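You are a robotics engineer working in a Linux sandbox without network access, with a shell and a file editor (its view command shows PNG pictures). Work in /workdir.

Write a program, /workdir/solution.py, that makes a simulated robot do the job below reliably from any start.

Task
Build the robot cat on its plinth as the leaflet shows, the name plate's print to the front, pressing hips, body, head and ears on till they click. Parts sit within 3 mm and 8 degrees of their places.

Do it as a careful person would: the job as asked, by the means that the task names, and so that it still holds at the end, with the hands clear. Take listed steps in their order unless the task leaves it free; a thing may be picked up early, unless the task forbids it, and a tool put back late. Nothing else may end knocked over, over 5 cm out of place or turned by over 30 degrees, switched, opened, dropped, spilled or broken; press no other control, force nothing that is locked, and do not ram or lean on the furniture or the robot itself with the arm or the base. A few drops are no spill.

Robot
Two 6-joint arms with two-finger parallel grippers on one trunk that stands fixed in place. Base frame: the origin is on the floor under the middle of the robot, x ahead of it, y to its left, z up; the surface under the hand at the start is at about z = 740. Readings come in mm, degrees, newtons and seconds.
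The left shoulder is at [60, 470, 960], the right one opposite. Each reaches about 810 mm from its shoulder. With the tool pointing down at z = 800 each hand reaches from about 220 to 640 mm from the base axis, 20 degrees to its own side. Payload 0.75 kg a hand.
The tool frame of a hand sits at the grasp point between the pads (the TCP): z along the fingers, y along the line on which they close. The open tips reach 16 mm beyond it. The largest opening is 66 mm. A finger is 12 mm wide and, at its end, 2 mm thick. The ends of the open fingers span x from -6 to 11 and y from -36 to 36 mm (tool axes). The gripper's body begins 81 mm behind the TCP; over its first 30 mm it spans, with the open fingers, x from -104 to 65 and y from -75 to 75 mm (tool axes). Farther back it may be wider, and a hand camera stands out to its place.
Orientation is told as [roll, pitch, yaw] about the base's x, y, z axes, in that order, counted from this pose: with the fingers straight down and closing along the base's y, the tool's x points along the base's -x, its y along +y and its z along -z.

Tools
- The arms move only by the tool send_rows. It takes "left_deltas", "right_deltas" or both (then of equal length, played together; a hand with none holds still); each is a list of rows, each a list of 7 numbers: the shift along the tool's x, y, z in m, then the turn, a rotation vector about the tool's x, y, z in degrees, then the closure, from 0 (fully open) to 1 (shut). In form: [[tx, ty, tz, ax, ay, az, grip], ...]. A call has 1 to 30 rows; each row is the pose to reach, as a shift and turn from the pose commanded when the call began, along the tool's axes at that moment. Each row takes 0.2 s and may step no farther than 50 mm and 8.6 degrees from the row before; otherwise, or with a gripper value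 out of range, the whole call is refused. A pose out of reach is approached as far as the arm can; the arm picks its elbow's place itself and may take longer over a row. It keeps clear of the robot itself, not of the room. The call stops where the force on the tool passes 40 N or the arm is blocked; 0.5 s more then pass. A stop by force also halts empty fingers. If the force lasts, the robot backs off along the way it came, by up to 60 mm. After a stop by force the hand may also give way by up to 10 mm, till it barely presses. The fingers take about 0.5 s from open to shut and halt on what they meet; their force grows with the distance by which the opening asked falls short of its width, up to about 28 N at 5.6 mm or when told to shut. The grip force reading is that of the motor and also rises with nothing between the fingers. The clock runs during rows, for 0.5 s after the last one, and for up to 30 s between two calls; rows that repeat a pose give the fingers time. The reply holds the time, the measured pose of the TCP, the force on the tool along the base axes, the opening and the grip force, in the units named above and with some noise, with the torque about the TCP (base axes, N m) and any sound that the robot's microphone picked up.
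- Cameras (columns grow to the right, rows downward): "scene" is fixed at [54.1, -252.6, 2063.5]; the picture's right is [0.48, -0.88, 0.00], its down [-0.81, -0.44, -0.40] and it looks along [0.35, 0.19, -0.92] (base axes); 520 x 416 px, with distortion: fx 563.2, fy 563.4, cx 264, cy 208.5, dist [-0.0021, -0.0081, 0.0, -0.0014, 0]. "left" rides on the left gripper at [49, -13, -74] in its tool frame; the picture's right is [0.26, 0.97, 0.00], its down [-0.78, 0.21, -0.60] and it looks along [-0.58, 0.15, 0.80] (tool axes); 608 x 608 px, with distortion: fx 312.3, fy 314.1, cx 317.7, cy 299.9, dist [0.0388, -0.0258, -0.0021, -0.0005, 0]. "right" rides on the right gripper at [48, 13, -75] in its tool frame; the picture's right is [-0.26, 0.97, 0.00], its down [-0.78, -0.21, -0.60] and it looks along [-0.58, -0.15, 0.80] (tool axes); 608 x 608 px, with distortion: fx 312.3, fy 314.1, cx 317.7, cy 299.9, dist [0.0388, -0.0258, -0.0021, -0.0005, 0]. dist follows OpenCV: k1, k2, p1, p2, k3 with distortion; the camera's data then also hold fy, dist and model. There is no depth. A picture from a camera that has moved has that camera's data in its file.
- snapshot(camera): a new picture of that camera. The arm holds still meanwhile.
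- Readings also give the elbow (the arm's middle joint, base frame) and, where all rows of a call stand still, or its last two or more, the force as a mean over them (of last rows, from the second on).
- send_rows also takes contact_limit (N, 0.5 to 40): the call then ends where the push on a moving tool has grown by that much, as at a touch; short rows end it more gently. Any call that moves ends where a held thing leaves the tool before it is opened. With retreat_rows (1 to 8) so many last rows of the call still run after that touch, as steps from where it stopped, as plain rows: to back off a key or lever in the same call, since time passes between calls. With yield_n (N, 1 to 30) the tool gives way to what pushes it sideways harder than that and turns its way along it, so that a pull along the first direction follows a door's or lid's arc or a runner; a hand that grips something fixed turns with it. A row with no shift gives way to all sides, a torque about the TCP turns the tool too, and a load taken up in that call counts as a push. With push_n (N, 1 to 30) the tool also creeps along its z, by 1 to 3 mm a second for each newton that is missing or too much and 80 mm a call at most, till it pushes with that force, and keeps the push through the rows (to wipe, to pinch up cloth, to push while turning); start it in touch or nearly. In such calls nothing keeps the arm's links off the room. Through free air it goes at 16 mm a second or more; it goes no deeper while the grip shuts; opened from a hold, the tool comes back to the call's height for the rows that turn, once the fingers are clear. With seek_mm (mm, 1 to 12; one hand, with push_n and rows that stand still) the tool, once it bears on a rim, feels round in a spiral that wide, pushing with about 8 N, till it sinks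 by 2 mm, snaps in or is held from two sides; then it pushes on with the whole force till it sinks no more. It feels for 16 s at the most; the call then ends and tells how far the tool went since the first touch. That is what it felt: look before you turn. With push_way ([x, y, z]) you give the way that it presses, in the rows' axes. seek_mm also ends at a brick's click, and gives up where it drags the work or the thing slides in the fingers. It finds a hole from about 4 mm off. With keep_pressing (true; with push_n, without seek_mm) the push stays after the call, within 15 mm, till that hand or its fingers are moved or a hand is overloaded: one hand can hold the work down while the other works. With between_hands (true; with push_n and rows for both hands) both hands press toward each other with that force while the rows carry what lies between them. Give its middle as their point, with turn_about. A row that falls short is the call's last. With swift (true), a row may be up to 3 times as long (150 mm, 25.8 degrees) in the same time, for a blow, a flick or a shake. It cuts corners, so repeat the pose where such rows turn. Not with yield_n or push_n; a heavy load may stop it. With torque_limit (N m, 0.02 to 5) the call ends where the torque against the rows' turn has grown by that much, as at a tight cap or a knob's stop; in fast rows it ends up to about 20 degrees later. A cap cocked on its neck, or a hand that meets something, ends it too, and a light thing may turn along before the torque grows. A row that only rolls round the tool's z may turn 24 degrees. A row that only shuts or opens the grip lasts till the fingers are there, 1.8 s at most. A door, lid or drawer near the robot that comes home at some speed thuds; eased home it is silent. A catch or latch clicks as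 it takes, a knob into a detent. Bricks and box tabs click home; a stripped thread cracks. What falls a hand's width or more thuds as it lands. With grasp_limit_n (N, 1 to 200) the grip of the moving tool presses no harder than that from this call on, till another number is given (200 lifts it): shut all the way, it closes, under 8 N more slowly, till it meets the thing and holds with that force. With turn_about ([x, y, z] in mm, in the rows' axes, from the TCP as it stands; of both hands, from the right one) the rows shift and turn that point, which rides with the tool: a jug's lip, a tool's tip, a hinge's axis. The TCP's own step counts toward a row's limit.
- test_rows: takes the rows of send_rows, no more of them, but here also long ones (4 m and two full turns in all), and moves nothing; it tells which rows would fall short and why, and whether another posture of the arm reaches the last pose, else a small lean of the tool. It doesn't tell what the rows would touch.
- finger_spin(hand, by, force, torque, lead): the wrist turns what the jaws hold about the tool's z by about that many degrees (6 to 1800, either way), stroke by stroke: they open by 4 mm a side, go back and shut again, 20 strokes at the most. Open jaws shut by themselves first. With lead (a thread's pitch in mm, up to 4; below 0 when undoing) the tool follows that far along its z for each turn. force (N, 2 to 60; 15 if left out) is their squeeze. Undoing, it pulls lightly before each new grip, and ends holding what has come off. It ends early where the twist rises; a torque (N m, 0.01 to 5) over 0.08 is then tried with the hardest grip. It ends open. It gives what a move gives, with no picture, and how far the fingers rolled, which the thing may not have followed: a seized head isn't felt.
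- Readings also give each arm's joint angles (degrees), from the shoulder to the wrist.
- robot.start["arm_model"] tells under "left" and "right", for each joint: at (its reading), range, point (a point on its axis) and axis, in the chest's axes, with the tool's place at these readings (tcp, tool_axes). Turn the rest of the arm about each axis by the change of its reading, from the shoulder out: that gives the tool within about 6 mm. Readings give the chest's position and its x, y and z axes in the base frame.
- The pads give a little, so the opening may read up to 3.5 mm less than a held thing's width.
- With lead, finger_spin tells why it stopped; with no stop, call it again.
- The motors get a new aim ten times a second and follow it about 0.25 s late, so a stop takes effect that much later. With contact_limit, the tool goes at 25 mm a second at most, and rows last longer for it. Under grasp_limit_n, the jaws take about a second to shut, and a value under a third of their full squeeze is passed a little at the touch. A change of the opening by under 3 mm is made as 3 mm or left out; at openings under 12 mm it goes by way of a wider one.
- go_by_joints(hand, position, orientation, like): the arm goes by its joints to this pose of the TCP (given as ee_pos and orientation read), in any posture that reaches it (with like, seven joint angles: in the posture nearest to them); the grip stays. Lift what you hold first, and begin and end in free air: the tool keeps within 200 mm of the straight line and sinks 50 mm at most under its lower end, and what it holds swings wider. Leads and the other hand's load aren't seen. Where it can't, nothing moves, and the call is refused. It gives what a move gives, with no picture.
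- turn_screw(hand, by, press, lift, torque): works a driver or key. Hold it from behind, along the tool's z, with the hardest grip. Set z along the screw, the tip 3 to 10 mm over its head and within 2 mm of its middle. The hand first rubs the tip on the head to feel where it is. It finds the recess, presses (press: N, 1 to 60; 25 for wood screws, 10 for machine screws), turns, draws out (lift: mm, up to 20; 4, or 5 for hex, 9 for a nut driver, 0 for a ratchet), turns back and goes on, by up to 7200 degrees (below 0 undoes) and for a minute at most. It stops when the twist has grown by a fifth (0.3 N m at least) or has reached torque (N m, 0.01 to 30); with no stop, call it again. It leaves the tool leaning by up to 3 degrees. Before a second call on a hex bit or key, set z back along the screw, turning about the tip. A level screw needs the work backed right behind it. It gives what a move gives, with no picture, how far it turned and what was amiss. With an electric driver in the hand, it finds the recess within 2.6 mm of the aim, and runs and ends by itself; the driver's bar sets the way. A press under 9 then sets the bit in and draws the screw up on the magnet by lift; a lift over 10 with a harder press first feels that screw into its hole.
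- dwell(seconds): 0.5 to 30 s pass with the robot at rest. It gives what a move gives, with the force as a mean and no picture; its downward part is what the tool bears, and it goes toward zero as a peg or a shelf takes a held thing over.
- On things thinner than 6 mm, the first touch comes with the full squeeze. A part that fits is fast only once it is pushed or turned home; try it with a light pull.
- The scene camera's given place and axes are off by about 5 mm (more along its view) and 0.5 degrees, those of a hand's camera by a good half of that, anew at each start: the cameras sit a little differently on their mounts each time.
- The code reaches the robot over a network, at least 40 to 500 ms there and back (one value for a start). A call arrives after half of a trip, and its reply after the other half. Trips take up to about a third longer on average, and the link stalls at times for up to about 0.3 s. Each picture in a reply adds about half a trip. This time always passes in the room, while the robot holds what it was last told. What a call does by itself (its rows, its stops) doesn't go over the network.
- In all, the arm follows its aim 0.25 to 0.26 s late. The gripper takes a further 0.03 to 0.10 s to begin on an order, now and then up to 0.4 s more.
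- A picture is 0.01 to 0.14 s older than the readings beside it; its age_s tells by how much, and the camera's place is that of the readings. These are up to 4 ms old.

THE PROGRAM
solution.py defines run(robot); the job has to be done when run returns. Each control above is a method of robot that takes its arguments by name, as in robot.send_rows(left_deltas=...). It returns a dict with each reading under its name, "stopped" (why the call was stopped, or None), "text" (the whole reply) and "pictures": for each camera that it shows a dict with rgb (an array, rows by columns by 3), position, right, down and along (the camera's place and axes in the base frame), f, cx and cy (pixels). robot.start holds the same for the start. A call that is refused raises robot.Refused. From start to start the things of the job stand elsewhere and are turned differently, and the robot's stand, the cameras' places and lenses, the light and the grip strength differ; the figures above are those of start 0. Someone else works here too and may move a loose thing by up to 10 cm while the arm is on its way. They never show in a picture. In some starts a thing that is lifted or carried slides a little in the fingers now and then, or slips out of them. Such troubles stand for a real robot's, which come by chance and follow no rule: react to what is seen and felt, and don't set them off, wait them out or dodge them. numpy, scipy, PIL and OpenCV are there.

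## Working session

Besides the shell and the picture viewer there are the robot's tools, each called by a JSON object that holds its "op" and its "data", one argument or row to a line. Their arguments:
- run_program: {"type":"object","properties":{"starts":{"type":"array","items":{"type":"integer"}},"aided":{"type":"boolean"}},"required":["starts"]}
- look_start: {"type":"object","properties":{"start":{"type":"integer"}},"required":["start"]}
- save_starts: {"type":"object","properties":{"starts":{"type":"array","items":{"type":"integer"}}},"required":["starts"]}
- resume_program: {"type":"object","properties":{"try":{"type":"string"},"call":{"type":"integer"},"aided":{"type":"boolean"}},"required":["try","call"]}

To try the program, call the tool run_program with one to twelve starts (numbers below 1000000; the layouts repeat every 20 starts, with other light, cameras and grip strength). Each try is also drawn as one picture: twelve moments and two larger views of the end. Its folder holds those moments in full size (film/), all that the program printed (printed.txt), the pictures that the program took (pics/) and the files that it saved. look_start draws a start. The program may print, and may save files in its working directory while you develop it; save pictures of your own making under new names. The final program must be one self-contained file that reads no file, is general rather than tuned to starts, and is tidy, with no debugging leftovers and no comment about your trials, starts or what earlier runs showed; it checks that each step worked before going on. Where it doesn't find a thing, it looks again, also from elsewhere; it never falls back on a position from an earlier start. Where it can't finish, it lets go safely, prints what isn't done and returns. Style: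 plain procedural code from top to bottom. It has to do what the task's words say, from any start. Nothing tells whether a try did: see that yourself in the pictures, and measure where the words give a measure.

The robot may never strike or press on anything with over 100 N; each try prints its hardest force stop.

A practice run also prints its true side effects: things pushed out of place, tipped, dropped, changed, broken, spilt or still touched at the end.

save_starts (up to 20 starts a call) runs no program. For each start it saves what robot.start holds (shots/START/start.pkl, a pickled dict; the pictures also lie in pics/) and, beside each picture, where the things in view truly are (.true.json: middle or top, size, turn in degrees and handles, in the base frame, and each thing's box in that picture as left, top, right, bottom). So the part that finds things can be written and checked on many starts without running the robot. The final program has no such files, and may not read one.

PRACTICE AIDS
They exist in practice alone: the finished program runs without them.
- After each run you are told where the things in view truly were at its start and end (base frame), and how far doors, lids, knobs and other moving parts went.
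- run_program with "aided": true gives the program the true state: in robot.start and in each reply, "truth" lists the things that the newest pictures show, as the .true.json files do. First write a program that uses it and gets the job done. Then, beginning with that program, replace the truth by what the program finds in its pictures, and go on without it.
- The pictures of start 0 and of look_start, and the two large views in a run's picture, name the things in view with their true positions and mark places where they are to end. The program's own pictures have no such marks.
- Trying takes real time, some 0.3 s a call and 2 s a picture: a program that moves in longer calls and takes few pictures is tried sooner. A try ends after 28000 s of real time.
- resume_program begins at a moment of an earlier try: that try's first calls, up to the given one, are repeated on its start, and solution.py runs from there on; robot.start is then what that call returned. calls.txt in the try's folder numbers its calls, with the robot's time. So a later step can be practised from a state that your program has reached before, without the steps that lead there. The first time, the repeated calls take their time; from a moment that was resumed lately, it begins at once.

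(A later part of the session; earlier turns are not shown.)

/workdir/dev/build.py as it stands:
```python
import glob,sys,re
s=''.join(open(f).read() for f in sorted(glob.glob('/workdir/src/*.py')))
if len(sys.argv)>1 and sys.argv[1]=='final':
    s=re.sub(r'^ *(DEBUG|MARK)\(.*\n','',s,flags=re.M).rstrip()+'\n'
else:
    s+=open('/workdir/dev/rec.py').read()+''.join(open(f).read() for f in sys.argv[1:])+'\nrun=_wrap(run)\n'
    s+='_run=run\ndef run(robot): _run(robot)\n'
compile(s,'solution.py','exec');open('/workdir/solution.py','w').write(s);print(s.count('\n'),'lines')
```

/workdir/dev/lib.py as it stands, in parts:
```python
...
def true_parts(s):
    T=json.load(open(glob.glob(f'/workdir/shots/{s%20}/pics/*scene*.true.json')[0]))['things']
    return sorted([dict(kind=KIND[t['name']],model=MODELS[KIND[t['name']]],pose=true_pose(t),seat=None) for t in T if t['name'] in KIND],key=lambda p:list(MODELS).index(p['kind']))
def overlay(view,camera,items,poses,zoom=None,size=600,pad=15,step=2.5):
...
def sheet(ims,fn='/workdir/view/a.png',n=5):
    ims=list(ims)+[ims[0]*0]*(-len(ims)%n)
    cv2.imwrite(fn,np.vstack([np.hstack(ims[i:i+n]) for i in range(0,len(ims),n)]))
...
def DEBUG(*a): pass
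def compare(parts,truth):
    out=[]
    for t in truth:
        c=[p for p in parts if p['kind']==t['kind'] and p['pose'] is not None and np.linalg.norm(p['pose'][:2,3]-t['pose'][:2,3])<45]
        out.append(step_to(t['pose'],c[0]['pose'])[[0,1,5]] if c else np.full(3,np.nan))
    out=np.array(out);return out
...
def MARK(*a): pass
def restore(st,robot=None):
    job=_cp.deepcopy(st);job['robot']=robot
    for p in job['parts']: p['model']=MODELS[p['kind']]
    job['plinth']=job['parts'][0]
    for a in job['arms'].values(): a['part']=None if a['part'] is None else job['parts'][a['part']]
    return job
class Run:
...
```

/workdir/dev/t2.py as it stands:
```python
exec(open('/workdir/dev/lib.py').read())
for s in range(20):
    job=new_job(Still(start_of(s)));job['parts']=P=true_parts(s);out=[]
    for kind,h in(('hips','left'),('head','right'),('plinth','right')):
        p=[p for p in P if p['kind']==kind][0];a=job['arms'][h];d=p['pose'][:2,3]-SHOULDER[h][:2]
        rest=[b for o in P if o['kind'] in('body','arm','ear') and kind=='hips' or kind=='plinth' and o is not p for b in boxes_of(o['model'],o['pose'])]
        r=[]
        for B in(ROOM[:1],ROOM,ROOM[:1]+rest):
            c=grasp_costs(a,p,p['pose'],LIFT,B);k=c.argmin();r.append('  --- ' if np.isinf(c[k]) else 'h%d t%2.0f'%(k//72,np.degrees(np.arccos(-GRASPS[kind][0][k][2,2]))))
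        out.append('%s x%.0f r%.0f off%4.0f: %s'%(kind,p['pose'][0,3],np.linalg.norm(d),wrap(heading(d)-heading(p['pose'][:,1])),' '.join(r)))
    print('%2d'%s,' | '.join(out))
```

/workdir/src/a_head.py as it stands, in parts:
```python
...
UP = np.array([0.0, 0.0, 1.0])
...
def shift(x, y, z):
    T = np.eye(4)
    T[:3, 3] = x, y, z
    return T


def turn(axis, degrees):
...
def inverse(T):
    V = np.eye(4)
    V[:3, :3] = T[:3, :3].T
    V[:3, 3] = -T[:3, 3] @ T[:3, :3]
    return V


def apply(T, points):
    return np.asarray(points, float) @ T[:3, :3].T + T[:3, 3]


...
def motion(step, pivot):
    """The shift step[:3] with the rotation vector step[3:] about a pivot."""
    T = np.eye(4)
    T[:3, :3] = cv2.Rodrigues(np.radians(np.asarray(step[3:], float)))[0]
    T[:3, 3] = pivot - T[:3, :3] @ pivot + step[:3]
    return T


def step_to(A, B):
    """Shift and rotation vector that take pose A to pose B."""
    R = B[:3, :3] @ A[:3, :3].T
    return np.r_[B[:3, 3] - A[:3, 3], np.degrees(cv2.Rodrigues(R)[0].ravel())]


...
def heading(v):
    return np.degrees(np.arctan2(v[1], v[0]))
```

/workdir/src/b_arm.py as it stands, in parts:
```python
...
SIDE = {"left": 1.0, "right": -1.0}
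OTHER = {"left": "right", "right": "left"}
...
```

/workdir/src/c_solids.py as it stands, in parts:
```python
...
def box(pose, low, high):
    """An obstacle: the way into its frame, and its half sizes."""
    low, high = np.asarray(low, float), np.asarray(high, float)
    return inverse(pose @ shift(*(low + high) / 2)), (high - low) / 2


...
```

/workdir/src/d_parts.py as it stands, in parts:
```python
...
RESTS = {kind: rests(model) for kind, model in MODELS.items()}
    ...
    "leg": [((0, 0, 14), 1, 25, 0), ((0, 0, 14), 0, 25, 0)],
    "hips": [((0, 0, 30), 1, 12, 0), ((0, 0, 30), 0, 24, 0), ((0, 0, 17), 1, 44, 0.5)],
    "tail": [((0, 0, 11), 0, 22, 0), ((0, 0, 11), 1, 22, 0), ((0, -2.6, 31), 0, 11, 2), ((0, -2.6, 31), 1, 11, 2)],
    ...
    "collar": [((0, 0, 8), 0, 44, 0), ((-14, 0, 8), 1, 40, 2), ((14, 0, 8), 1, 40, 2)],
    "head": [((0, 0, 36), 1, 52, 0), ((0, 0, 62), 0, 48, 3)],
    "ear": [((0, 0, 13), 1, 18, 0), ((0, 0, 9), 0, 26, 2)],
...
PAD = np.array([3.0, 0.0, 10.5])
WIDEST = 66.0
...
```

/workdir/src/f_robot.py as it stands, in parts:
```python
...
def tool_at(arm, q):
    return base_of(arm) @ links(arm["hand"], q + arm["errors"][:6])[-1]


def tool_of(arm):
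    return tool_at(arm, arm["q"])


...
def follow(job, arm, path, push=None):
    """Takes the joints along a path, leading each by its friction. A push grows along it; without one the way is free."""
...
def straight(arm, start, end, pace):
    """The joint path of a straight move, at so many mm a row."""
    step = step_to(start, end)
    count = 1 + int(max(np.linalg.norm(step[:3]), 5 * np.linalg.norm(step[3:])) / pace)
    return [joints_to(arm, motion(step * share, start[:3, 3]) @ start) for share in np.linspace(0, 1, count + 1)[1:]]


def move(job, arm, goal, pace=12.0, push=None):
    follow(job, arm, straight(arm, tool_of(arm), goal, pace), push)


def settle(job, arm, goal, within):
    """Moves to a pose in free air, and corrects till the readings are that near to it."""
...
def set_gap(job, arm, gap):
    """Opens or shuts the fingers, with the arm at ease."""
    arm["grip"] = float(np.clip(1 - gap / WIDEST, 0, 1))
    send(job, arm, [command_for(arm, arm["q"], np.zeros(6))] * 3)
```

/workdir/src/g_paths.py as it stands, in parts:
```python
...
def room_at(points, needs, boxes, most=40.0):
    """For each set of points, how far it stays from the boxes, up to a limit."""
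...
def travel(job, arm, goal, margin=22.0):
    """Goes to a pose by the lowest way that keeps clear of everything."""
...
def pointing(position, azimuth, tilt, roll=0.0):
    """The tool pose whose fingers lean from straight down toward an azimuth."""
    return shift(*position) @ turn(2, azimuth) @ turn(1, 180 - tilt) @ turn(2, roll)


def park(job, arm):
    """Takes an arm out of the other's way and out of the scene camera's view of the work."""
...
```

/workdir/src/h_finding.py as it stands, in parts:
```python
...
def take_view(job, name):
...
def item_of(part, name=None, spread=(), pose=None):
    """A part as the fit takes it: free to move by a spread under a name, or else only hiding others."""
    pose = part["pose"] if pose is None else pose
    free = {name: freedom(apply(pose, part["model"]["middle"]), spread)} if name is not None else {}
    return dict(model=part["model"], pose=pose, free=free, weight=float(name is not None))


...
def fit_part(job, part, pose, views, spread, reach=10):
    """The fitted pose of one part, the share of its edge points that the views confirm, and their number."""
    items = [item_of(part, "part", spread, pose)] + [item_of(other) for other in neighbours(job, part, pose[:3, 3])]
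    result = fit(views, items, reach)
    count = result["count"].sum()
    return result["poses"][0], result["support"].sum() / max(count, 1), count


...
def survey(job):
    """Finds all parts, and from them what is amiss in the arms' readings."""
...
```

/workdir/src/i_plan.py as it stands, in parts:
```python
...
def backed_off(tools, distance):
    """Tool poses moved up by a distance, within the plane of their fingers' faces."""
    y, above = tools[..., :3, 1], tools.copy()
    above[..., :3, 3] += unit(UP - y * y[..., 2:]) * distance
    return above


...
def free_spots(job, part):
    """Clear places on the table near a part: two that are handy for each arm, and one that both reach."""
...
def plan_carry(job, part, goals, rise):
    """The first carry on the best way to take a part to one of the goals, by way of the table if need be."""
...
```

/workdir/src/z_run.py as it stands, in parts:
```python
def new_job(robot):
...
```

View /workdir/view/b.png

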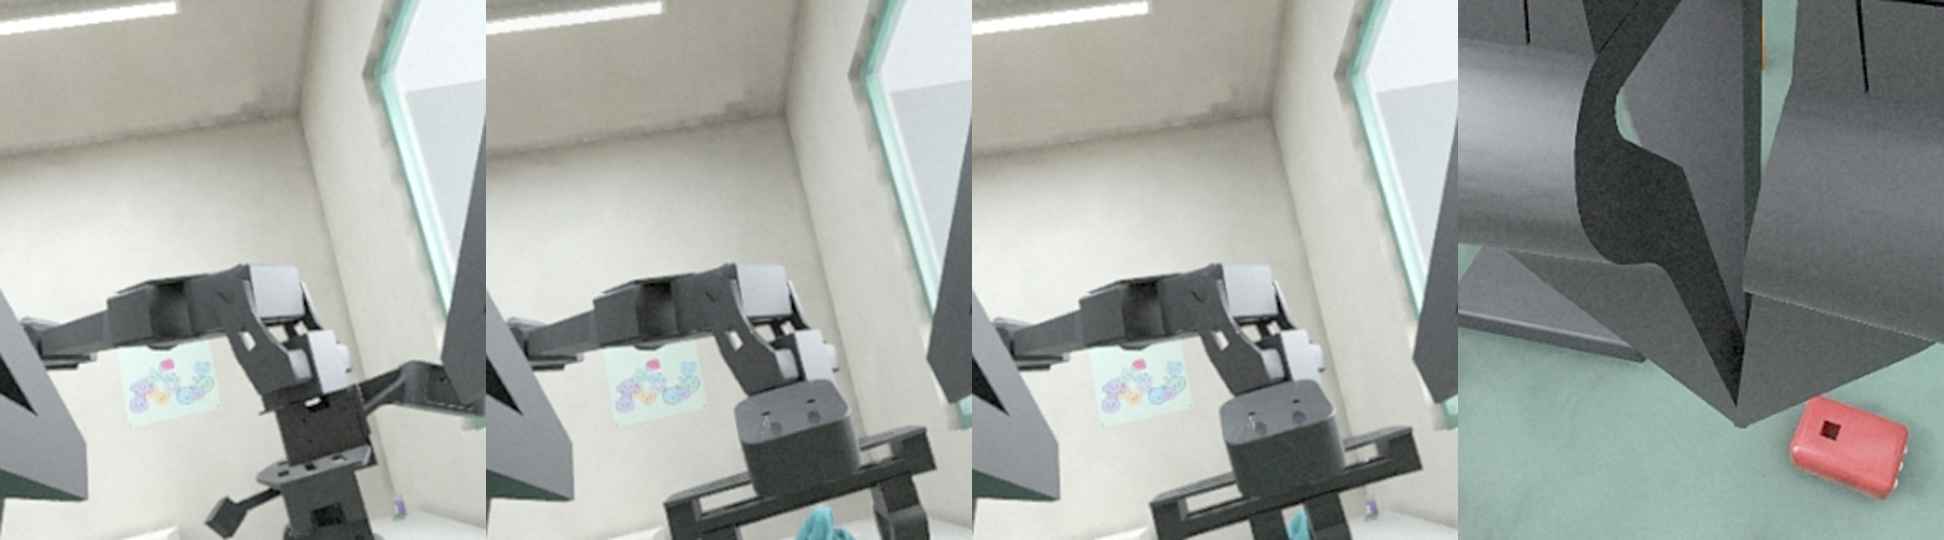

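```bash
cd /workdir && sed -i 's/((0, 0, 30), 1, 12, 0), ((0, 0, 30), 0, 24, 0)/((0, 0, 32), 1, 12, 0), ((0, 0, 32), 0, 24, 0)/; s/((0, 0, 62), 0, 48, 3)/((0, 0, 63), 0, 48, 3)/' src/d_parts.py && python3 dev/t2.py | cut -c1-100
cat > src/j_carry.py <<'E'
# ---------------------------------------------------------------- picking up and setting down

def see_held(job, arm, view=None):
    """Measures how the part sits in the fingers."""
    view, part, tool = view or take_view(job, arm["hand"]), arm["part"], tool_of(arm)
    spread = np.kron(np.eye(2), tool[:3, :3]) * [2.5, 0.5, 2.5, 1.5, 5, 1.5]
    pose, share, count = fit_part(job, part, part["pose"], [view], spread, 25)
    pose, share, count = fit_part(job, part, pose, [view], spread / 2, 7)
    DEBUG("held", part["kind"], step_to(arm["hold"], inverse(tool) @ pose), round(share, 2), count, "gap", arm["gap"], "pic", view["id"])
    if share < 0.5:
        raise RuntimeError(f"the {part['kind']} is not seen in the fingers")
    part["pose"], arm["hold"] = pose, inverse(tool) @ pose


def see_lying(job, arm, part):
    """Measures from close by where a part lies."""
    view = take_view(job, arm["hand"])
    pose, share, count = fit_part(job, part, part["pose"], [view], (2.5, 2.5, 0, 0, 0, 5), 16)
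    DEBUG("lying", part["kind"], step_to(part["pose"], pose)[[0, 1, 5]], round(share, 2), count, "pic", view["id"])
    if share < 0.5:
        raise RuntimeError(f"the {part['kind']} is not where it was")
    part["pose"] = pose


def grasp_part(job, part, carry):
    """Brings the fingers round a part and shuts them."""
    arm, grasp, width = carry["arm"], carry["grasp"], carry["width"]
    part["pose"] = carry["start"]
    park(job, job["arms"][OTHER[arm["hand"]]])
    arm["grip"] = max(1 - (width + SPARE) / WIDEST, 0.0)
    travel(job, arm, backed_off(part["pose"] @ grasp, LIFT))
    see_lying(job, arm, part)
    goal = part["pose"] @ grasp
    settle(job, arm, backed_off(goal, LIFT), 3.0)
    move(job, arm, goal)
    DEBUG("at grasp", step_to(goal, tool_of(arm)))
    settle(job, arm, goal, 1.5)
    set_gap(job, arm, 0)
    DEBUG("shut", step_to(goal, tool_of(arm)), "gap", arm["gap"], "of", width)
    if not width - 5 < arm["gap"] < width + 2.5:
        raise RuntimeError(f"the fingers missed the {part['kind']}")
    slid = step_to(np.eye(4), inverse(tool_of(arm)) @ goal) * [1, 0, 1, 0, 1, 0]
    arm.update(part=part, hold=motion(slid, np.zeros(3)) @ inverse(grasp), width=width)


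def pick_up(job, part, carry):
    arm = carry["arm"]
    grasp_part(job, part, carry)
    move(job, arm, backed_off(tool_of(arm), LIFT))
    see_held(job, arm)


def let_go(job, arm, rise):
    """Opens the fingers and draws them back."""
    set_gap(job, arm, 0)
    arm["part"] = None
    set_gap(job, arm, arm["width"] + SPARE)
    move(job, arm, backed_off(tool_of(arm), rise))


def set_down(job, arm, pose):
    part = arm["part"]
    travel(job, arm, shift(0, 0, LIFT - 15) @ pose @ inverse(arm["hold"]))
    see_held(job, arm)
    goal = pose @ inverse(arm["hold"])
    move(job, arm, shift(0, 0, 6) @ goal)
    move(job, arm, goal, 3.0, -2.0 * UP)
    DEBUG("set down", step_to(goal, tool_of(arm)))
    let_go(job, arm, LIFT)
    part["pose"] = pose
    see_lying(job, arm, part)


E
cat > dev/ex6.py <<'E'
def tilt_of(T): return round(np.degrees(np.arccos(-T[2,2])))
def truth(kind,near):
    N={'plinth':'weighted plinth','boot':'robot boot','leg':'ribbed leg','arm':'robot arm','tail':'cat tail','collar':'bell collar','plate':'name plate','hips':'hip block','body':'robot body','head':'cat head','ear':'cat ear'}
    c=[t for t in _S['truth'] or [] if t['name']==N[kind]]
    if c: t=min(c,key=lambda t:np.linalg.norm(t['centre']-near[:3,3]));DEBUG('   truth',t['centre'],t['yaw'],t['tilt'],t['foot_top_z'])
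def show(job,part):
    goals=[shift(*sp,0)@turn(2,y)@RESTS[part['kind']][0] for sp in free_spots(job,part) for y in(-120,-90,-60)]
    c=plan_carry(job,part,goals,LIFT);arm=c['arm'];DEBUG('PLAN',part['kind'],c['cost'],arm['hand'],c['width'],tilt_of(c['start']@c['grasp']))
    if np.isinf(c['cost']): return
    pick_up(job,part,c);truth(part['kind'],part['pose'])
    if part['kind'] not in SHOWN:
        SHOWN.add(part['kind']);s=SIDE[arm['hand']];o=job['arms'][OTHER[arm['hand']]]
        travel(job,arm,pointing((380,s*50,1000),-s*70,min(tilt_of(tool_of(arm))+95,115)))
        see_held(job,arm)
        o['grip']=0.
        travel(job,o,pointing(part['pose'][:3,3],s*80,85)@shift(10,0,-70),10)
        v=take_view(job,o['hand']);p,sh,n=fit_part(job,part,part['pose'],[v],(2,2,2,2,2,2),16);DEBUG('UNDER',part['kind'],v['id'],step_to(part['pose'],p),sh)
        park(job,o)
    set_down(job,arm,c['end'])
SHOWN=set()
def run(robot):
    job=new_job(robot)
    survey(job)
    MARK(job,'surveyed')
    pl=job['plinth'];new=shift(390,0,740)@turn(2,-90)
    job['reserved']=[box(motion(step_to(pl['pose'],new)*k,pl['pose'][:3,3])@pl['pose'],(-90,-80,0),(90,80,40)) for k in np.linspace(0,1,5)]
    for p in job['parts'][1:]:
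        if room_at(apply(p['pose'],p['model']['points'])[None],0,job['reserved'])[0]<0: show(job,p)
    MARK(job,'cleared')
    c=plan_carry(job,pl,[new],LIFT);arm=c['arm'];DEBUG('PLAN plinth',c['cost'],c['width'],c['final'])
    grasp_part(job,pl,c);a=tool_of(arm);b=new@inverse(arm['hold']);b[2,3]=a[2,3]
    path=straight(arm,a,b,6)
    for k in range(0,len(path),5):
        follow(job,arm,path[k:k+5],np.zeros(3));DEBUG('drag',step_to(tool_at(arm,path[k:k+5][-1]),tool_of(arm)),_LOG[-2][2][arm['hand']+'_contact_force'],arm['gap'])
    let_go(job,arm,LIFT)
    pl['pose']=shift(*pl['pose'][:2,3],740)@turn(2,heading(pl['pose'][:,0]))
    see_lying(job,arm,pl);truth('plinth',pl['pose'])
    MARK(job,'dragged')
    for k in('plate','ear','arm','body','hips','tail','collar','head','leg'):
        if k not in SHOWN: show(job,[p for p in job['parts'] if p['kind']==k][0])
E
python3 dev/build.py dev/ex6.py
```

```text
 0 hips x630 r686 off -28: h1 t40 h1 t40 h1 t40 | head x688 r646 off  49: h0 t30 h0 t30 h0 t30 | pli
 1 hips x679 r727 off -36:   ---    ---    ---  | head x684 r651 off  37: h0 t40 h0 t40 h0 t40 | pli
 2 hips x627 r646 off -33: h1 t20 h1 t20 h1 t20 | head x673 r649 off  59: h0 t20 h0 t20 h0 t20 | pli
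 3 hips x644 r695 off -43:   ---    ---    ---  | head x674 r628 off  -7: h1 t20 h1 t20 h1 t20 | pli
 4 hips x656 r691 off -25: h1 t40 h1 t40 h1 t40 | head x672 r644 off  -4: h1 t20 h1 t20 h1 t20 | pli
 5 hips x663 r699 off -39:   ---    ---    ---  | head x696 r652 off  22: h1 t20 h1 t20 h1 t20 | pli
 6 hips x632 r681 off -52: h0 t40 h0 t40   ---  | head x693 r653 off -12: h1 t20 h1 t20 h1 t20 | pli
 7 hips x622 r701 off -47:   ---    ---    ---  | head x640 r615 off  -8: h1 t10 h1 t10 h1 t10 | pli
 8 hips x647 r699 off -32: h1 t50 h1 t50 h1 t50 | head x655 r639 off  11: h1 t20 h1 t20 h1 t20 | pli
 9 hips x661 r683 off -14: h1 t30 h1 t30 h1 t30 | head x685 r666 off   8: h1 t30 h1 t30 h1 t30 | pli
10 hips x646 r707 off -45:   ---    ---    ---  | head x683 r643 off  42: h0 t30 h0 t30 h0 t30 | pli
11 hips x641 r696 off -40:   ---    ---    ---  | head x717 r678 off -16: h1 t30 h1 t30 h1 t30 | pli
12 hips x648 r674 off -33: h1 t40 h1 t40 h1 t40 | head x663 r625 off  -7: h1 t20 h1 t20 h1 t20 | pli
13 hips x621 r641 off -33: h1 t20 h1 t20 h1 t20 | head x678 r648 off  45: h0 t30 h0 t30 h0 t30 | pli
14 hips x640 r706 off -57:   ---    ---    ---  | head x665 r630 off  28: h0 t30 h0 t30 h0 t30 | pli
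15 hips x627 r692 off -40:   ---    ---    ---  | head x650 r634 off  -6: h1 t20 h1 t20 h1 t20 | pli
16 hips x646 r713 off -31:   ---    ---    ---  | head x739 r708 off  18: h1 t40 h1 t40 h1 t40 | pli
17 hips x652 r685 off -32: h1 t40 h1 t40 h1 t40 | head x649 r622 off  50: h0 t20 h0 t20 h0 t20 | pli
18 hips x641 r689 off -34: h1 t50 h1 t50 h1 t50 | head x659 r635 off  30: h0 t40 h0 t40 h0 t40 | pli
19 hips x630 r682 off -23: h1 t40 h1 t40 h1 t40 | head x723 r701 off  -0: h1 t40 h1 t40 h1 t40 | pli
1360 lines
```

{"op": "run_program", "data": {
  "starts": [4,13],
  "aided": true
}}

```text
start 4: the program ran to its end; ended at 171 s after 75 calls; force stops 0; side effects: none; picture: runs/008_start4/film.png
truly, at the start (base frame, mm): weighted plinth middle [583.0, -60.0, 781.0], turned -69.0 degrees; robot boot middle [416.0, 15.0, 751.0], turned -86.0 degrees; ribbed leg middle [511.0, 104.0, 753.0], turned -89.0 degrees; robot arm middle [525.0, 150.0, 768.0], turned 88.0 degrees; robot boot middle [377.0, -181.0, 751.0], turned -125.0 degrees; ribbed leg middle [533.0, -208.0, 753.0], turned -82.0 degrees; robot arm middle [473.0, -237.0, 768.0], turned -65.0 degrees; cat tail middle [367.0, -382.0, 774.0], turned -51.0 degrees; bell collar middle [631.0, -383.0, 745.0], turned -96.0 degrees; name plate middle [370.0, 227.0, 749.0], turned -62.0 degrees; hip block middle [671.0, 120.0, 758.0], turned -95.0 degrees; robot body middle [576.0, 260.0, 783.0], turned -60.0 degrees; cat head middle [672.0, -268.0, 771.0], turned -68.0 degrees; cat ear middle [395.0, 157.0, 757.0], turned -61.0 degrees; cat ear middle [510.0, -298.0, 757.0], turned -121.0 degrees
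truly, at the end (base frame, mm): weighted plinth middle [453.0, -19.0, 781.0], turned -89.0 degrees; robot boot middle [448.0, 294.0, 751.0], turned -120.0 degrees; ribbed leg middle [511.0, 104.0, 753.0], turned -89.0 degrees; robot arm middle [525.0, 150.0, 768.0], turned 88.0 degrees; robot boot middle [377.0, -181.0, 751.0], turned -125.0 degrees; ribbed leg middle [533.0, -208.0, 753.0], turned -82.0 degrees; robot arm middle [473.0, -237.0, 768.0], turned -65.0 degrees; cat tail middle [367.0, -382.0, 774.0], turned -51.0 degrees; bell collar middle [631.0, -383.0, 745.0], turned -96.0 degrees; name plate middle [370.0, 227.0, 749.0], turned -62.0 degrees; hip block middle [671.0, 120.0, 758.0], turned -95.0 degrees; robot body middle [576.0, 260.0, 783.0], turned -60.0 degrees; cat head middle [672.0, -268.0, 771.0], turned -68.0 degrees; cat ear middle [395.0, 157.0, 757.0], turned -61.0 degrees; cat ear middle [510.0, -298.0, 757.0], turned -121.0 degrees
^^^^^^^^^^^^^^^
  File "solution.py", line 1307, in send
    try: _send(job,arm,commands)
         ~~~~~^^^^^^^^^^^^^^^^^^
  File "solution.py", line 652, in send
    raise RuntimeError(f"the {hand} arm was stopped: {reply['stopped'] or 'out of reach'}")
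RuntimeError: the right arm was stopped: stopped in row 5 (right hand): the held thing left the tool; the commanded pose is now the measured one

start 13: the program ran to its end; ended at 141 s after 67 calls; force stops 0; side effects: robot ear is still touched; picture: runs/008_start13/film.png
truly, at the start (base frame, mm): weighted plinth middle [536.0, -87.0, 781.0], turned -86.0 degrees; robot boot middle [370.0, -64.0, 751.0], turned -88.0 degrees; ribbed leg middle [444.0, 24.0, 753.0], turned -83.0 degrees; robot arm middle [513.0, 94.0, 768.0], turned 74.0 degrees; robot boot middle [494.0, -227.0, 751.0], turned -116.0 degrees; ribbed leg middle [575.0, -221.0, 753.0], turned -66.0 degrees; robot arm middle [565.0, -271.0, 768.0], turned -83.0 degrees; cat tail middle [404.0, -333.0, 774.0], turned -57.0 degrees; bell collar middle [573.0, -403.0, 745.0], turned -49.0 degrees; name plate middle [391.0, 166.0, 749.0], turned -87.0 degrees; hip block middle [636.0, 160.0, 758.0], turned -86.0 degrees; robot body middle [557.0, 214.0, 783.0], turned -90.0 degrees; cat head middle [678.0, -276.0, 771.0], turned -118.0 degrees; cat ear middle [488.0, 30.0, 757.0], turned -93.0 degrees; cat ear middle [426.0, -225.0, 757.0], turned -114.0 degrees
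truly, at the end (base frame, mm): weighted plinth middle [536.0, -87.0, 781.0], turned -86.0 degrees; robot boot middle [328.0, -264.0, 751.0], turned -60.0 degrees; ribbed leg middle [444.0, 24.0, 753.0], turned -83.0 degrees; robot arm middle [513.0, 94.0, 768.0], turned 74.0 degrees; robot boot middle [494.0, -227.0, 751.0], turned -116.0 degrees; ribbed leg middle [575.0, -221.0, 753.0], turned -66.0 degrees; robot arm middle [565.0, -271.0, 768.0], turned -83.0 degrees; cat tail middle [404.0, -333.0, 774.0], turned -57.0 degrees; bell collar middle [573.0, -403.0, 745.0], turned -49.0 degrees; name plate middle [391.0, 166.0, 749.0], turned -87.0 degrees; hip block middle [636.0, 160.0, 758.0], turned -86.0 degrees; robot body middle [557.0, 214.0, 783.0], turned -90.0 degrees; cat head middle [678.0, -276.0, 771.0], turned -118.0 degrees; cat ear middle [486.0, 30.0, 806.0], turned -92.0 degrees; cat ear middle [426.0, -225.0, 757.0], turned -114.0 degrees; leaflet middle [835.0, 154.0, 873.0], turned -89.0 degrees
             ~~~~^^^^^^^
  File "solution.py", line 1329, in show
    travel(job,arm,pointing((380,s*50,1000),-s*70,min(tilt_of(tool_of(arm))+95,115)))
    ~~~~~~^^^^^^^^^^^^^^^^^^^^^^^^^^^^^^^^^^^^^^^^^^^^^^^^^^^^^^^^^^^^^^^^^^^^^^^^^^^
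  File "solution.py", line 773, in travel
    raise RuntimeError(f"the {arm['hand']} arm cannot reach that far")
RuntimeError: the left arm cannot reach that far
```

```bash
cd /workdir; for s in 4 13; do grep -v 'cand\|adjust' runs/008_start$s/out.txt | cut -c1-170; done
```

```text
  48.7 fingers [-0.84 -3.19 -0.07  0.03  0.22  0.3 ] 0.6544117647058824
  48.7 colours [-0.3   0.29 -0.12  2.01 -0.52  3.1   9.79 14.19  0.64]
  83.5 fingers [-1.08  2.36  0.46  0.14 -0.09 -0.04] 0.7393410852713178
  83.5 colours [-1.55 -0.13  0.44  4.65  1.5  -2.85 16.2   6.84  0.62]
  83.5 == MARK surveyed call 37 pic 16 cpu 10
  83.5 PLAN boot 0.3009155259111323 left 36.0 0
  94.2 lying boot [-0.3   0.29  0.11] 0.95 154.0 pic 16
  96.8 at grasp [-2.79  2.93 -2.87  0.43  0.25  0.13]
  99.6 shut [-0.26 -0.18 -0.25 -0.17 -0.17 -0.29] gap 34.8 of 36.0
 101.7 held boot [-0.48 -0.24  0.31  0.08 -0.47 -0.12] 0.98 177.0 gap 34.8 pic 17
 101.7    truth [416.0, 15.0, 797.0] -86.0 0 [786.0, 808.0]
 111.1 held boot [ 0.09 -0.05  0.03  0.2   0.27  0.04] 0.77 174.0 gap 34.8 pic 18
 118.2 UNDER boot 19 [-0.56  1.75 -1.2   1.71  0.35  4.32] 0.7666666666666667
 130.7 held boot [-0.02  0.07 -0.01 -0.24 -0.22 -0.08] 0.99 176.0 gap 34.8 pic 20
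 134.5 set down [ 0.34 -0.49  0.25 -0.09 -0.13 -0.  ]
 139.5 lying boot [ 0.8  -0.02  0.14] 0.98 155.0 pic 21
 139.5 == MARK cleared call 60 pic 22 cpu 11
 139.5 PLAN plinth 3.9996929001494137 52.0 True
 148.4 lying plinth [-0.6  -0.87 -0.15] 0.93 391.0 pic 22
 153.9 at grasp [ 0.53 -2.08  0.03 -0.31 -0.18 -0.32]
 157.8 shut [-0.55 -0.73 -0.12 -0.11 -0.   -0.25] gap 51.7 of 52.0
 159.9 drag [ 10.09 -10.07  -0.63  -0.03  -0.42  -1.28] [20.1, 13.2, -4.8] 51.9
 162.0 drag [ 12.37 -13.69  -3.    -0.48  -0.38  -1.51] [18.3, 12.5, -7.9] 52.0
 164.1 drag [  9.39 -12.14  -6.35  -0.73   0.11  -1.29] [16.6, 12.5, -6.8] 52.0
 166.2 drag [  7.47 -10.62  -8.87  -1.1   -0.04  -1.12] [13.8, 12.4, -9.6] 51.9
 168.2 drag [  6.84  -8.9  -10.74  -0.96   0.45  -0.54] [13.4, 15.0, -4.9] 51.9
 170.4    ! send_rows stopped in row 5 (right hand): the held thing left the tool; the commanded pose is now the measured one []
 170.4 Traceback (most recent call last):
  File "solution.py", line 1313, in run
    try: fn(_Rec(robot))
         ~~^^^^^^^^^^^^^
  File "solution.py", line 1350, in run
    follow(job,arm,path[k:k+5],np.zeros(3));DEBUG('drag',step_to(tool_at(arm,path[k:k+5][-1]),tool_of(arm)),_LOG[-2][2][arm['hand']+'_contact_force'],arm['gap'])
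    ~~~~~~^^^^^^^^^^^^^^^^^^^^^^^^^^^^^^^^^
  File "solution.py", line 667, in follow
    send(job, arm, commands)
    ~~~~^^^^^^^^^^^^^^^^^^^^
  File "solution.py", line 1307, in send
    try: _send(job,arm,commands)
         ~~~~~^^^^^^^^^^^^^^^^^^
  File "solution.py", line 652, in send
    raise RuntimeError(f"the {hand} arm was stopped: {reply['stopped'] or 'out of reach'}")
RuntimeError: the right arm was stopped: stopped in row 5 (right hand): the held thing left the tool; the commanded pose is now the measured one

 170.4 cpu 11.555947422
  44.3 fingers [-0.48 -2.92  1.59  0.02 -0.   -0.13] 0.7049632352941176
  44.3 colours [-0.23  0.58 -0.9  -0.04 -0.73 -2.04 -2.35 -2.32 -0.92]
  75.7 fingers [-4.4  -1.    4.76 -0.08  0.1   0.24] 0.8386075949367089
  75.7 colours [ -0.58   1.22  -1.6    1.57  -1.86  -1.11  -8.52 -10.83   1.49]
  75.7 == MARK surveyed call 37 pic 16 cpu 11
  75.7 PLAN boot 0.22191951597815002 right 36.0 0
  86.5 lying boot [-1.19 -0.51  0.03] 0.98 161.0 pic 16
  88.7 at grasp [-0.21 -1.27  0.76 -0.13  0.08 -0.14]
  90.0 shut [-0.84 -1.65 -0.37 -0.33  0.27 -0.13] gap 34.9 of 36.0
  92.0 held boot [ 0.63 -0.42  0.45 -0.68  0.06  0.02] 0.98 195.0 gap 34.9 pic 17
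  92.0    truth [370.0, -67.0, 797.0] -88.0 0 [786.0, 809.0]
 100.0 held boot [-0.23  0.41  0.35 -0.95 -0.74 -0.28] 0.84 193.0 gap 34.9 pic 18
 106.6 UNDER boot 19 [-0.65 -1.21 -1.78 -1.49  0.67 -0.77] 0.864406779661017
 119.9 held boot [ 0.33 -0.42 -0.34  1.06  0.93  0.28] 0.98 195.0 gap 34.9 pic 20
 123.0 set down [ 0.08 -0.24 -0.13  0.02  0.05 -0.14]
 127.5 lying boot [ 0.45 -0.05 -0.33] 0.94 163.0 pic 21
 127.5 PLAN ear 2.1660112498411843 left 18.0 20
 134.7 lying ear [ 0.22 -0.52  0.18] 0.92 92.0 pic 22
 136.9 at grasp [-0.83  0.72  0.04 -0.04  0.32 -0.11]
 138.2 shut [-1.03  0.82 -0.27 -0.04  0.41 -0.15] gap 17.5 of 18.0
 140.1 held ear [-0.16 -0.41 -0.12  1.1  -0.76  0.69] 0.95 81.0 gap 17.5 pic 23
 140.1    truth [486.0, 30.0, 805.0] -92.0 1 [788.0, 822.0]
 140.1 Traceback (most recent call last):
  File "solution.py", line 1313, in run
    try: fn(_Rec(robot))
         ~~^^^^^^^^^^^^^
  File "solution.py", line 1344, in run
    if room_at(apply(p['pose'],p['model']['points'])[None],0,job['reserved'])[0]<0: show(job,p)
                                                                                    ~~~~^^^^^^^
  File "solution.py", line 1329, in show
    travel(job,arm,pointing((380,s*50,1000),-s*70,min(tilt_of(tool_of(arm))+95,115)))
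    ~~~~~~^^^^^^^^^^^^^^^^^^^^^^^^^^^^^^^^^^^^^^^^^^^^^^^^^^^^^^^^^^^^^^^^^^^^^^^^^^^
  File "solution.py", line 773, in travel
    raise RuntimeError(f"the {arm['hand']} arm cannot reach that far")
RuntimeError: the left arm cannot reach that far

 140.1 cpu 12.279427293
```

```bash
cd /workdir && cat >> dev/lib.py <<'E'
def pic(R,k,kind=None,size=480,pad=25,edges=True):
    job,v=R.view(k);P=[p for p in job['parts'] if p['pose'] is not None]
    z=None
    if kind: z=[min((i for i,p in enumerate(P) if p['kind']==kind),key=lambda i:np.linalg.norm(P[i]['pose'][:3,3]-v['pose'][:3,3]))]
    if not edges: v['image']=(255*(v['image']/255.)**.6).astype(np.uint8)
    im=overlay(v,v['pose'],[item_of(p,1,[1]*6) for p in P],[p['pose'] for p in P],z,size,pad,4 if edges else 25);cv2.putText(im,str(k),(3,14),0,0.5,(0,255,255),1);return im
E
cat > dev/pics.py <<'E'
exec(open('/workdir/dev/lib.py').read())
ims=[];size=480
for a in sys.argv[1:]:
    if a.startswith('size='): size=int(a[5:]);continue
    if 'start' in a: R=Run(a);continue
    k,*kind=a.rstrip('!').split(':');ims.append(pic(R,int(k),kind[0] if kind else None,size,edges=not a.endswith('!')))
sheet(ims,n=min(len(ims),1920//size))
E
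python3 dev/pics.py 008_start4 17 19:boot! 22 008_start13 23; cat > dev/t3.py <<'E'
exec(open('/workdir/dev/lib.py').read())
R=Run('008_start4')
for i,(n,k,r) in enumerate(R.log):
    if n=='sent' and k['t']>150: print(k['t'],k['q'],k['q']-k['cmd'],R.log[i-1][2]['right_ee_pos'],R.log[i-1][2]['right_grasp_force'])
for s in(4,13):
    R=Run(f'008_start{s}');job=restore(R.marks[0][1]);c=compare(job['parts'],true_parts(s));print(c.T.round(1));print([a['errors'] for a in job['arms'].values()])
E
python3 dev/t3.py
```

```text
150.4 [ 42.98  54.79  46.93 -18.22  48.77  30.47] [-0.05  0.35  0.55 -0.08  0.2   0.04] [584.5, -45.5, 856.9] 0.0
151.7 [ 42.98  55.01  47.51 -18.16  48.33  30.27] [-0.06  0.4   0.26 -0.01  0.19  0.19] [583.1, -46.1, 851.0] 0.0
153.9 [ 42.98  59.24  49.19 -20.03  42.85  32.69] [-0.07  0.49  0.25 -0.21  0.36  0.24] [583.0, -46.3, 800.1] 0.1
154.9 [ 42.98  59.18  48.86 -19.56  42.82  32.27] [-0.07  0.58  0.82 -0.14  0.12  0.22] [583.4, -44.4, 802.6] 0.0
156.3 [ 42.98  59.21  49.25 -19.64  42.41  32.51] [-0.07  0.41  0.81 -0.26 -0.32  0.42] [582.9, -44.7, 800.4] 0.2
157.8 [ 43.06  59.25  49.16 -19.69  42.84  32.59] [ 0.06  1.55  0.32  0.11  0.57 -0.  ] [581.9, -45.0, 799.9] 31.8
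159.9 [ 44.95  56.22  55.53 -24.9   41.17  42.34] [-1.32  2.64 -0.22 -0.26  0.15  0.23] [563.8, -45.3, 799.7] 32.1
162.0 [ 47.77  53.91  60.6  -29.42  41.08  51.43] [-1.66  2.76 -0.07 -0.55  0.02  0.25] [537.9, -39.4, 797.6] 32.0
164.1 [ 51.25  52.3   64.36 -32.6   42.05  59.78] [-1.44  2.96 -0.   -0.11  0.01 -0.01] [506.7, -28.6, 794.4] 31.3
166.2 [ 54.91  51.25  67.08 -35.9   43.68  68.17] [-1.11  3.23  0.04 -0.57  0.09  0.4 ] [476.5, -17.8, 792.1] 32.6
168.2 [ 58.21  50.54  68.73 -37.01  45.52  74.37] [-1.19  3.4  -0.08  0.36 -0.25 -0.66] [447.7, -7.2, 790.3] 31.6
170.4 [ 61.35  49.78  69.32 -37.81  47.62  78.65] [-0.02  1.39  0.35  0.29  0.16 -0.08] [422.6, 4.9, 795.0] 25.3
[[  -2.2   -2.6   -2.    -2.5   -2.7   -2.4   -3.1   -2.4   -2.6   -2.5   -3.1   -2.5   -2.9   -2.6   -2.4]
 [   0.7    1.3    1.7    1.1    0.8    1.     0.5    1.2    1.2    0.5    0.4    0.9    1.     0.8    0.8]
 [  -0.3   -0.5   -0.2   -0.    -0.2   -0.2   -0.6   -0.5    0.6    1.1   -0.3    0.    -0.    70.2 -102.9]]
[array([-0.59,  0.25,  0.4 ,  2.19, -0.79,  2.84, -3.4 ,  3.77,  0.37, -0.05, -0.55,  0.  , -0.44, -3.19,  0.42,  0.19,  0.21,  0.28]), array([-1.34,  0.61,  0.32,  4.53,  1.38, -2.9 ,  3.4 , -3.77,  1.21,  0.45, -0.6 , -0.06, -1.33,  2.21,  1.66,  0.27, -0.13, -0.04])]
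[[   5.6    5.1    6.6    6.1    5.5    5.     6.3    6.4    5.1    5.3    5.8    5.3    6.5    6.5    4.9]
 [  -0.9   -1.7   -0.5    0.4   -1.2   -1.6   -0.4   -0.2   -1.4   -0.7   -0.6   -0.9   -1.3   -0.5   -1.2]
 [  -0.6   -0.1    0.     0.2   -0.1   -0.7   -0.     0.5    0.2   -0.2    0.5    0.3    0.4  -74.3 -175.2]]
[array([ 0.29, -0.32,  0.18, -0.21, -0.73, -1.9 ,  5.49,  0.65, -1.54,  0.2 , -0.01,  0.01, -0.46, -3.37,  1.79, -0.11, -0.03, -0.09]), array([-0.73, -0.2 , -0.73,  1.64, -1.77, -1.33, -5.49, -0.65,  0.54,  0.07,  0.72, -0.04, -4.19, -1.4 ,  5.42, -0.02,  0.13,  0.28])]
```

View /workdir/view/a.png

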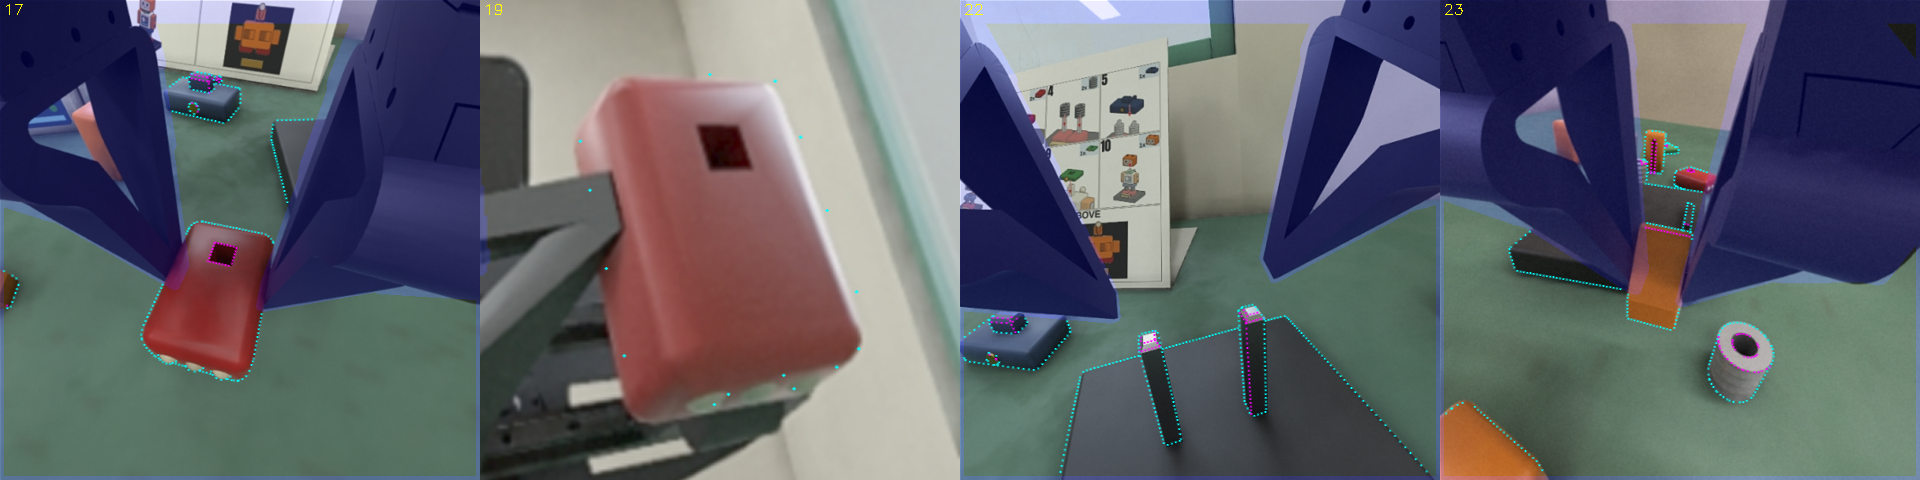

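```bash
cd /workdir && cat > dev/t3.py <<'E'
exec(open('/workdir/dev/lib.py').read())
R=Run('008_start4');job=restore(R.marks[1][1]);a=job['arms']['right'];print(job['plinth']['pose'][:3,3],apply(job['plinth']['pose'],[0,8,45]));print(a['lag'].T)
for i,(n,k,r) in enumerate(R.log):
    if n=='sent' and k['t']>156:
        T=tool_at(a,k['q']);print(k['t'],apply(T,PAD),T[:3,1],T[:3,2],apply(tool_at(a,k['cmd']),PAD),R.log[i-1][2]['right_contact_force'],R.log[i-1][2]['right_torque'])
E
python3 dev/t3.py
```

```text
[580.84 -59.29 740.  ] [588.33 -56.47 785.  ]
[[ 0.14  0.91  0.39  0.2   0.25  0.22]
 [ 0.    0.23  0.08  1.13  0.09  0.26]
 [-0.02 -0.09 -0.05  0.11  0.19 -0.12]]
156.3 [588.31 -57.82 785.39] [-0.35  0.94  0.  ] [ 0.47  0.18 -0.86] [590.5  -54.14 794.97] [-2.9, -2.1, 2.8] [0.02, -0.03, 0.0]
157.8 [587.19 -58.12 784.88] [-0.35  0.94 -0.  ] [ 0.47  0.17 -0.87] [593.4  -53.32 806.17] [-0.9, -2.1, -2.3] [0.08, 0.19, 0.05]
159.9 [569.45 -59.7  784.27] [-0.28  0.96 -0.  ] [ 0.49  0.14 -0.86] [564.09 -42.87 812.99] [20.1, 13.2, -4.8] [0.11, 0.12, -0.08]
162.0 [543.8  -54.86 781.89] [-0.22  0.98 -0.01] [ 0.49  0.1  -0.86] [535.45 -34.8  811.65] [18.3, 12.5, -7.9] [0.26, -0.05, 0.15]
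164.1 [512.79 -44.8  778.52] [-0.17  0.98 -0.01] [ 0.49  0.08 -0.87] [506.98 -26.73 810.55] [16.6, 12.5, -6.8] [0.33, -0.03, 0.0]
166.2 [482.96 -34.8  776.01] [-0.13  0.99 -0.02] [ 0.5   0.05 -0.87] [478.76 -18.03 809.81] [13.8, 12.4, -9.6] [0.31, -0.24, 0.05]
168.2 [454.29 -24.48 774.11] [-0.08  1.   -0.02] [ 0.49  0.03 -0.87] [450.54  -9.34 809.17] [13.4, 15.0, -4.9] [0.13, -0.04, 0.18]
170.4 [429.49 -12.51 778.59] [-0.06  1.   -0.02] [ 0.49  0.02 -0.87] [433.15  -6.5  795.23] [-3.5, -6.2, 0.2] [0.23, -0.03, 0.12]
```

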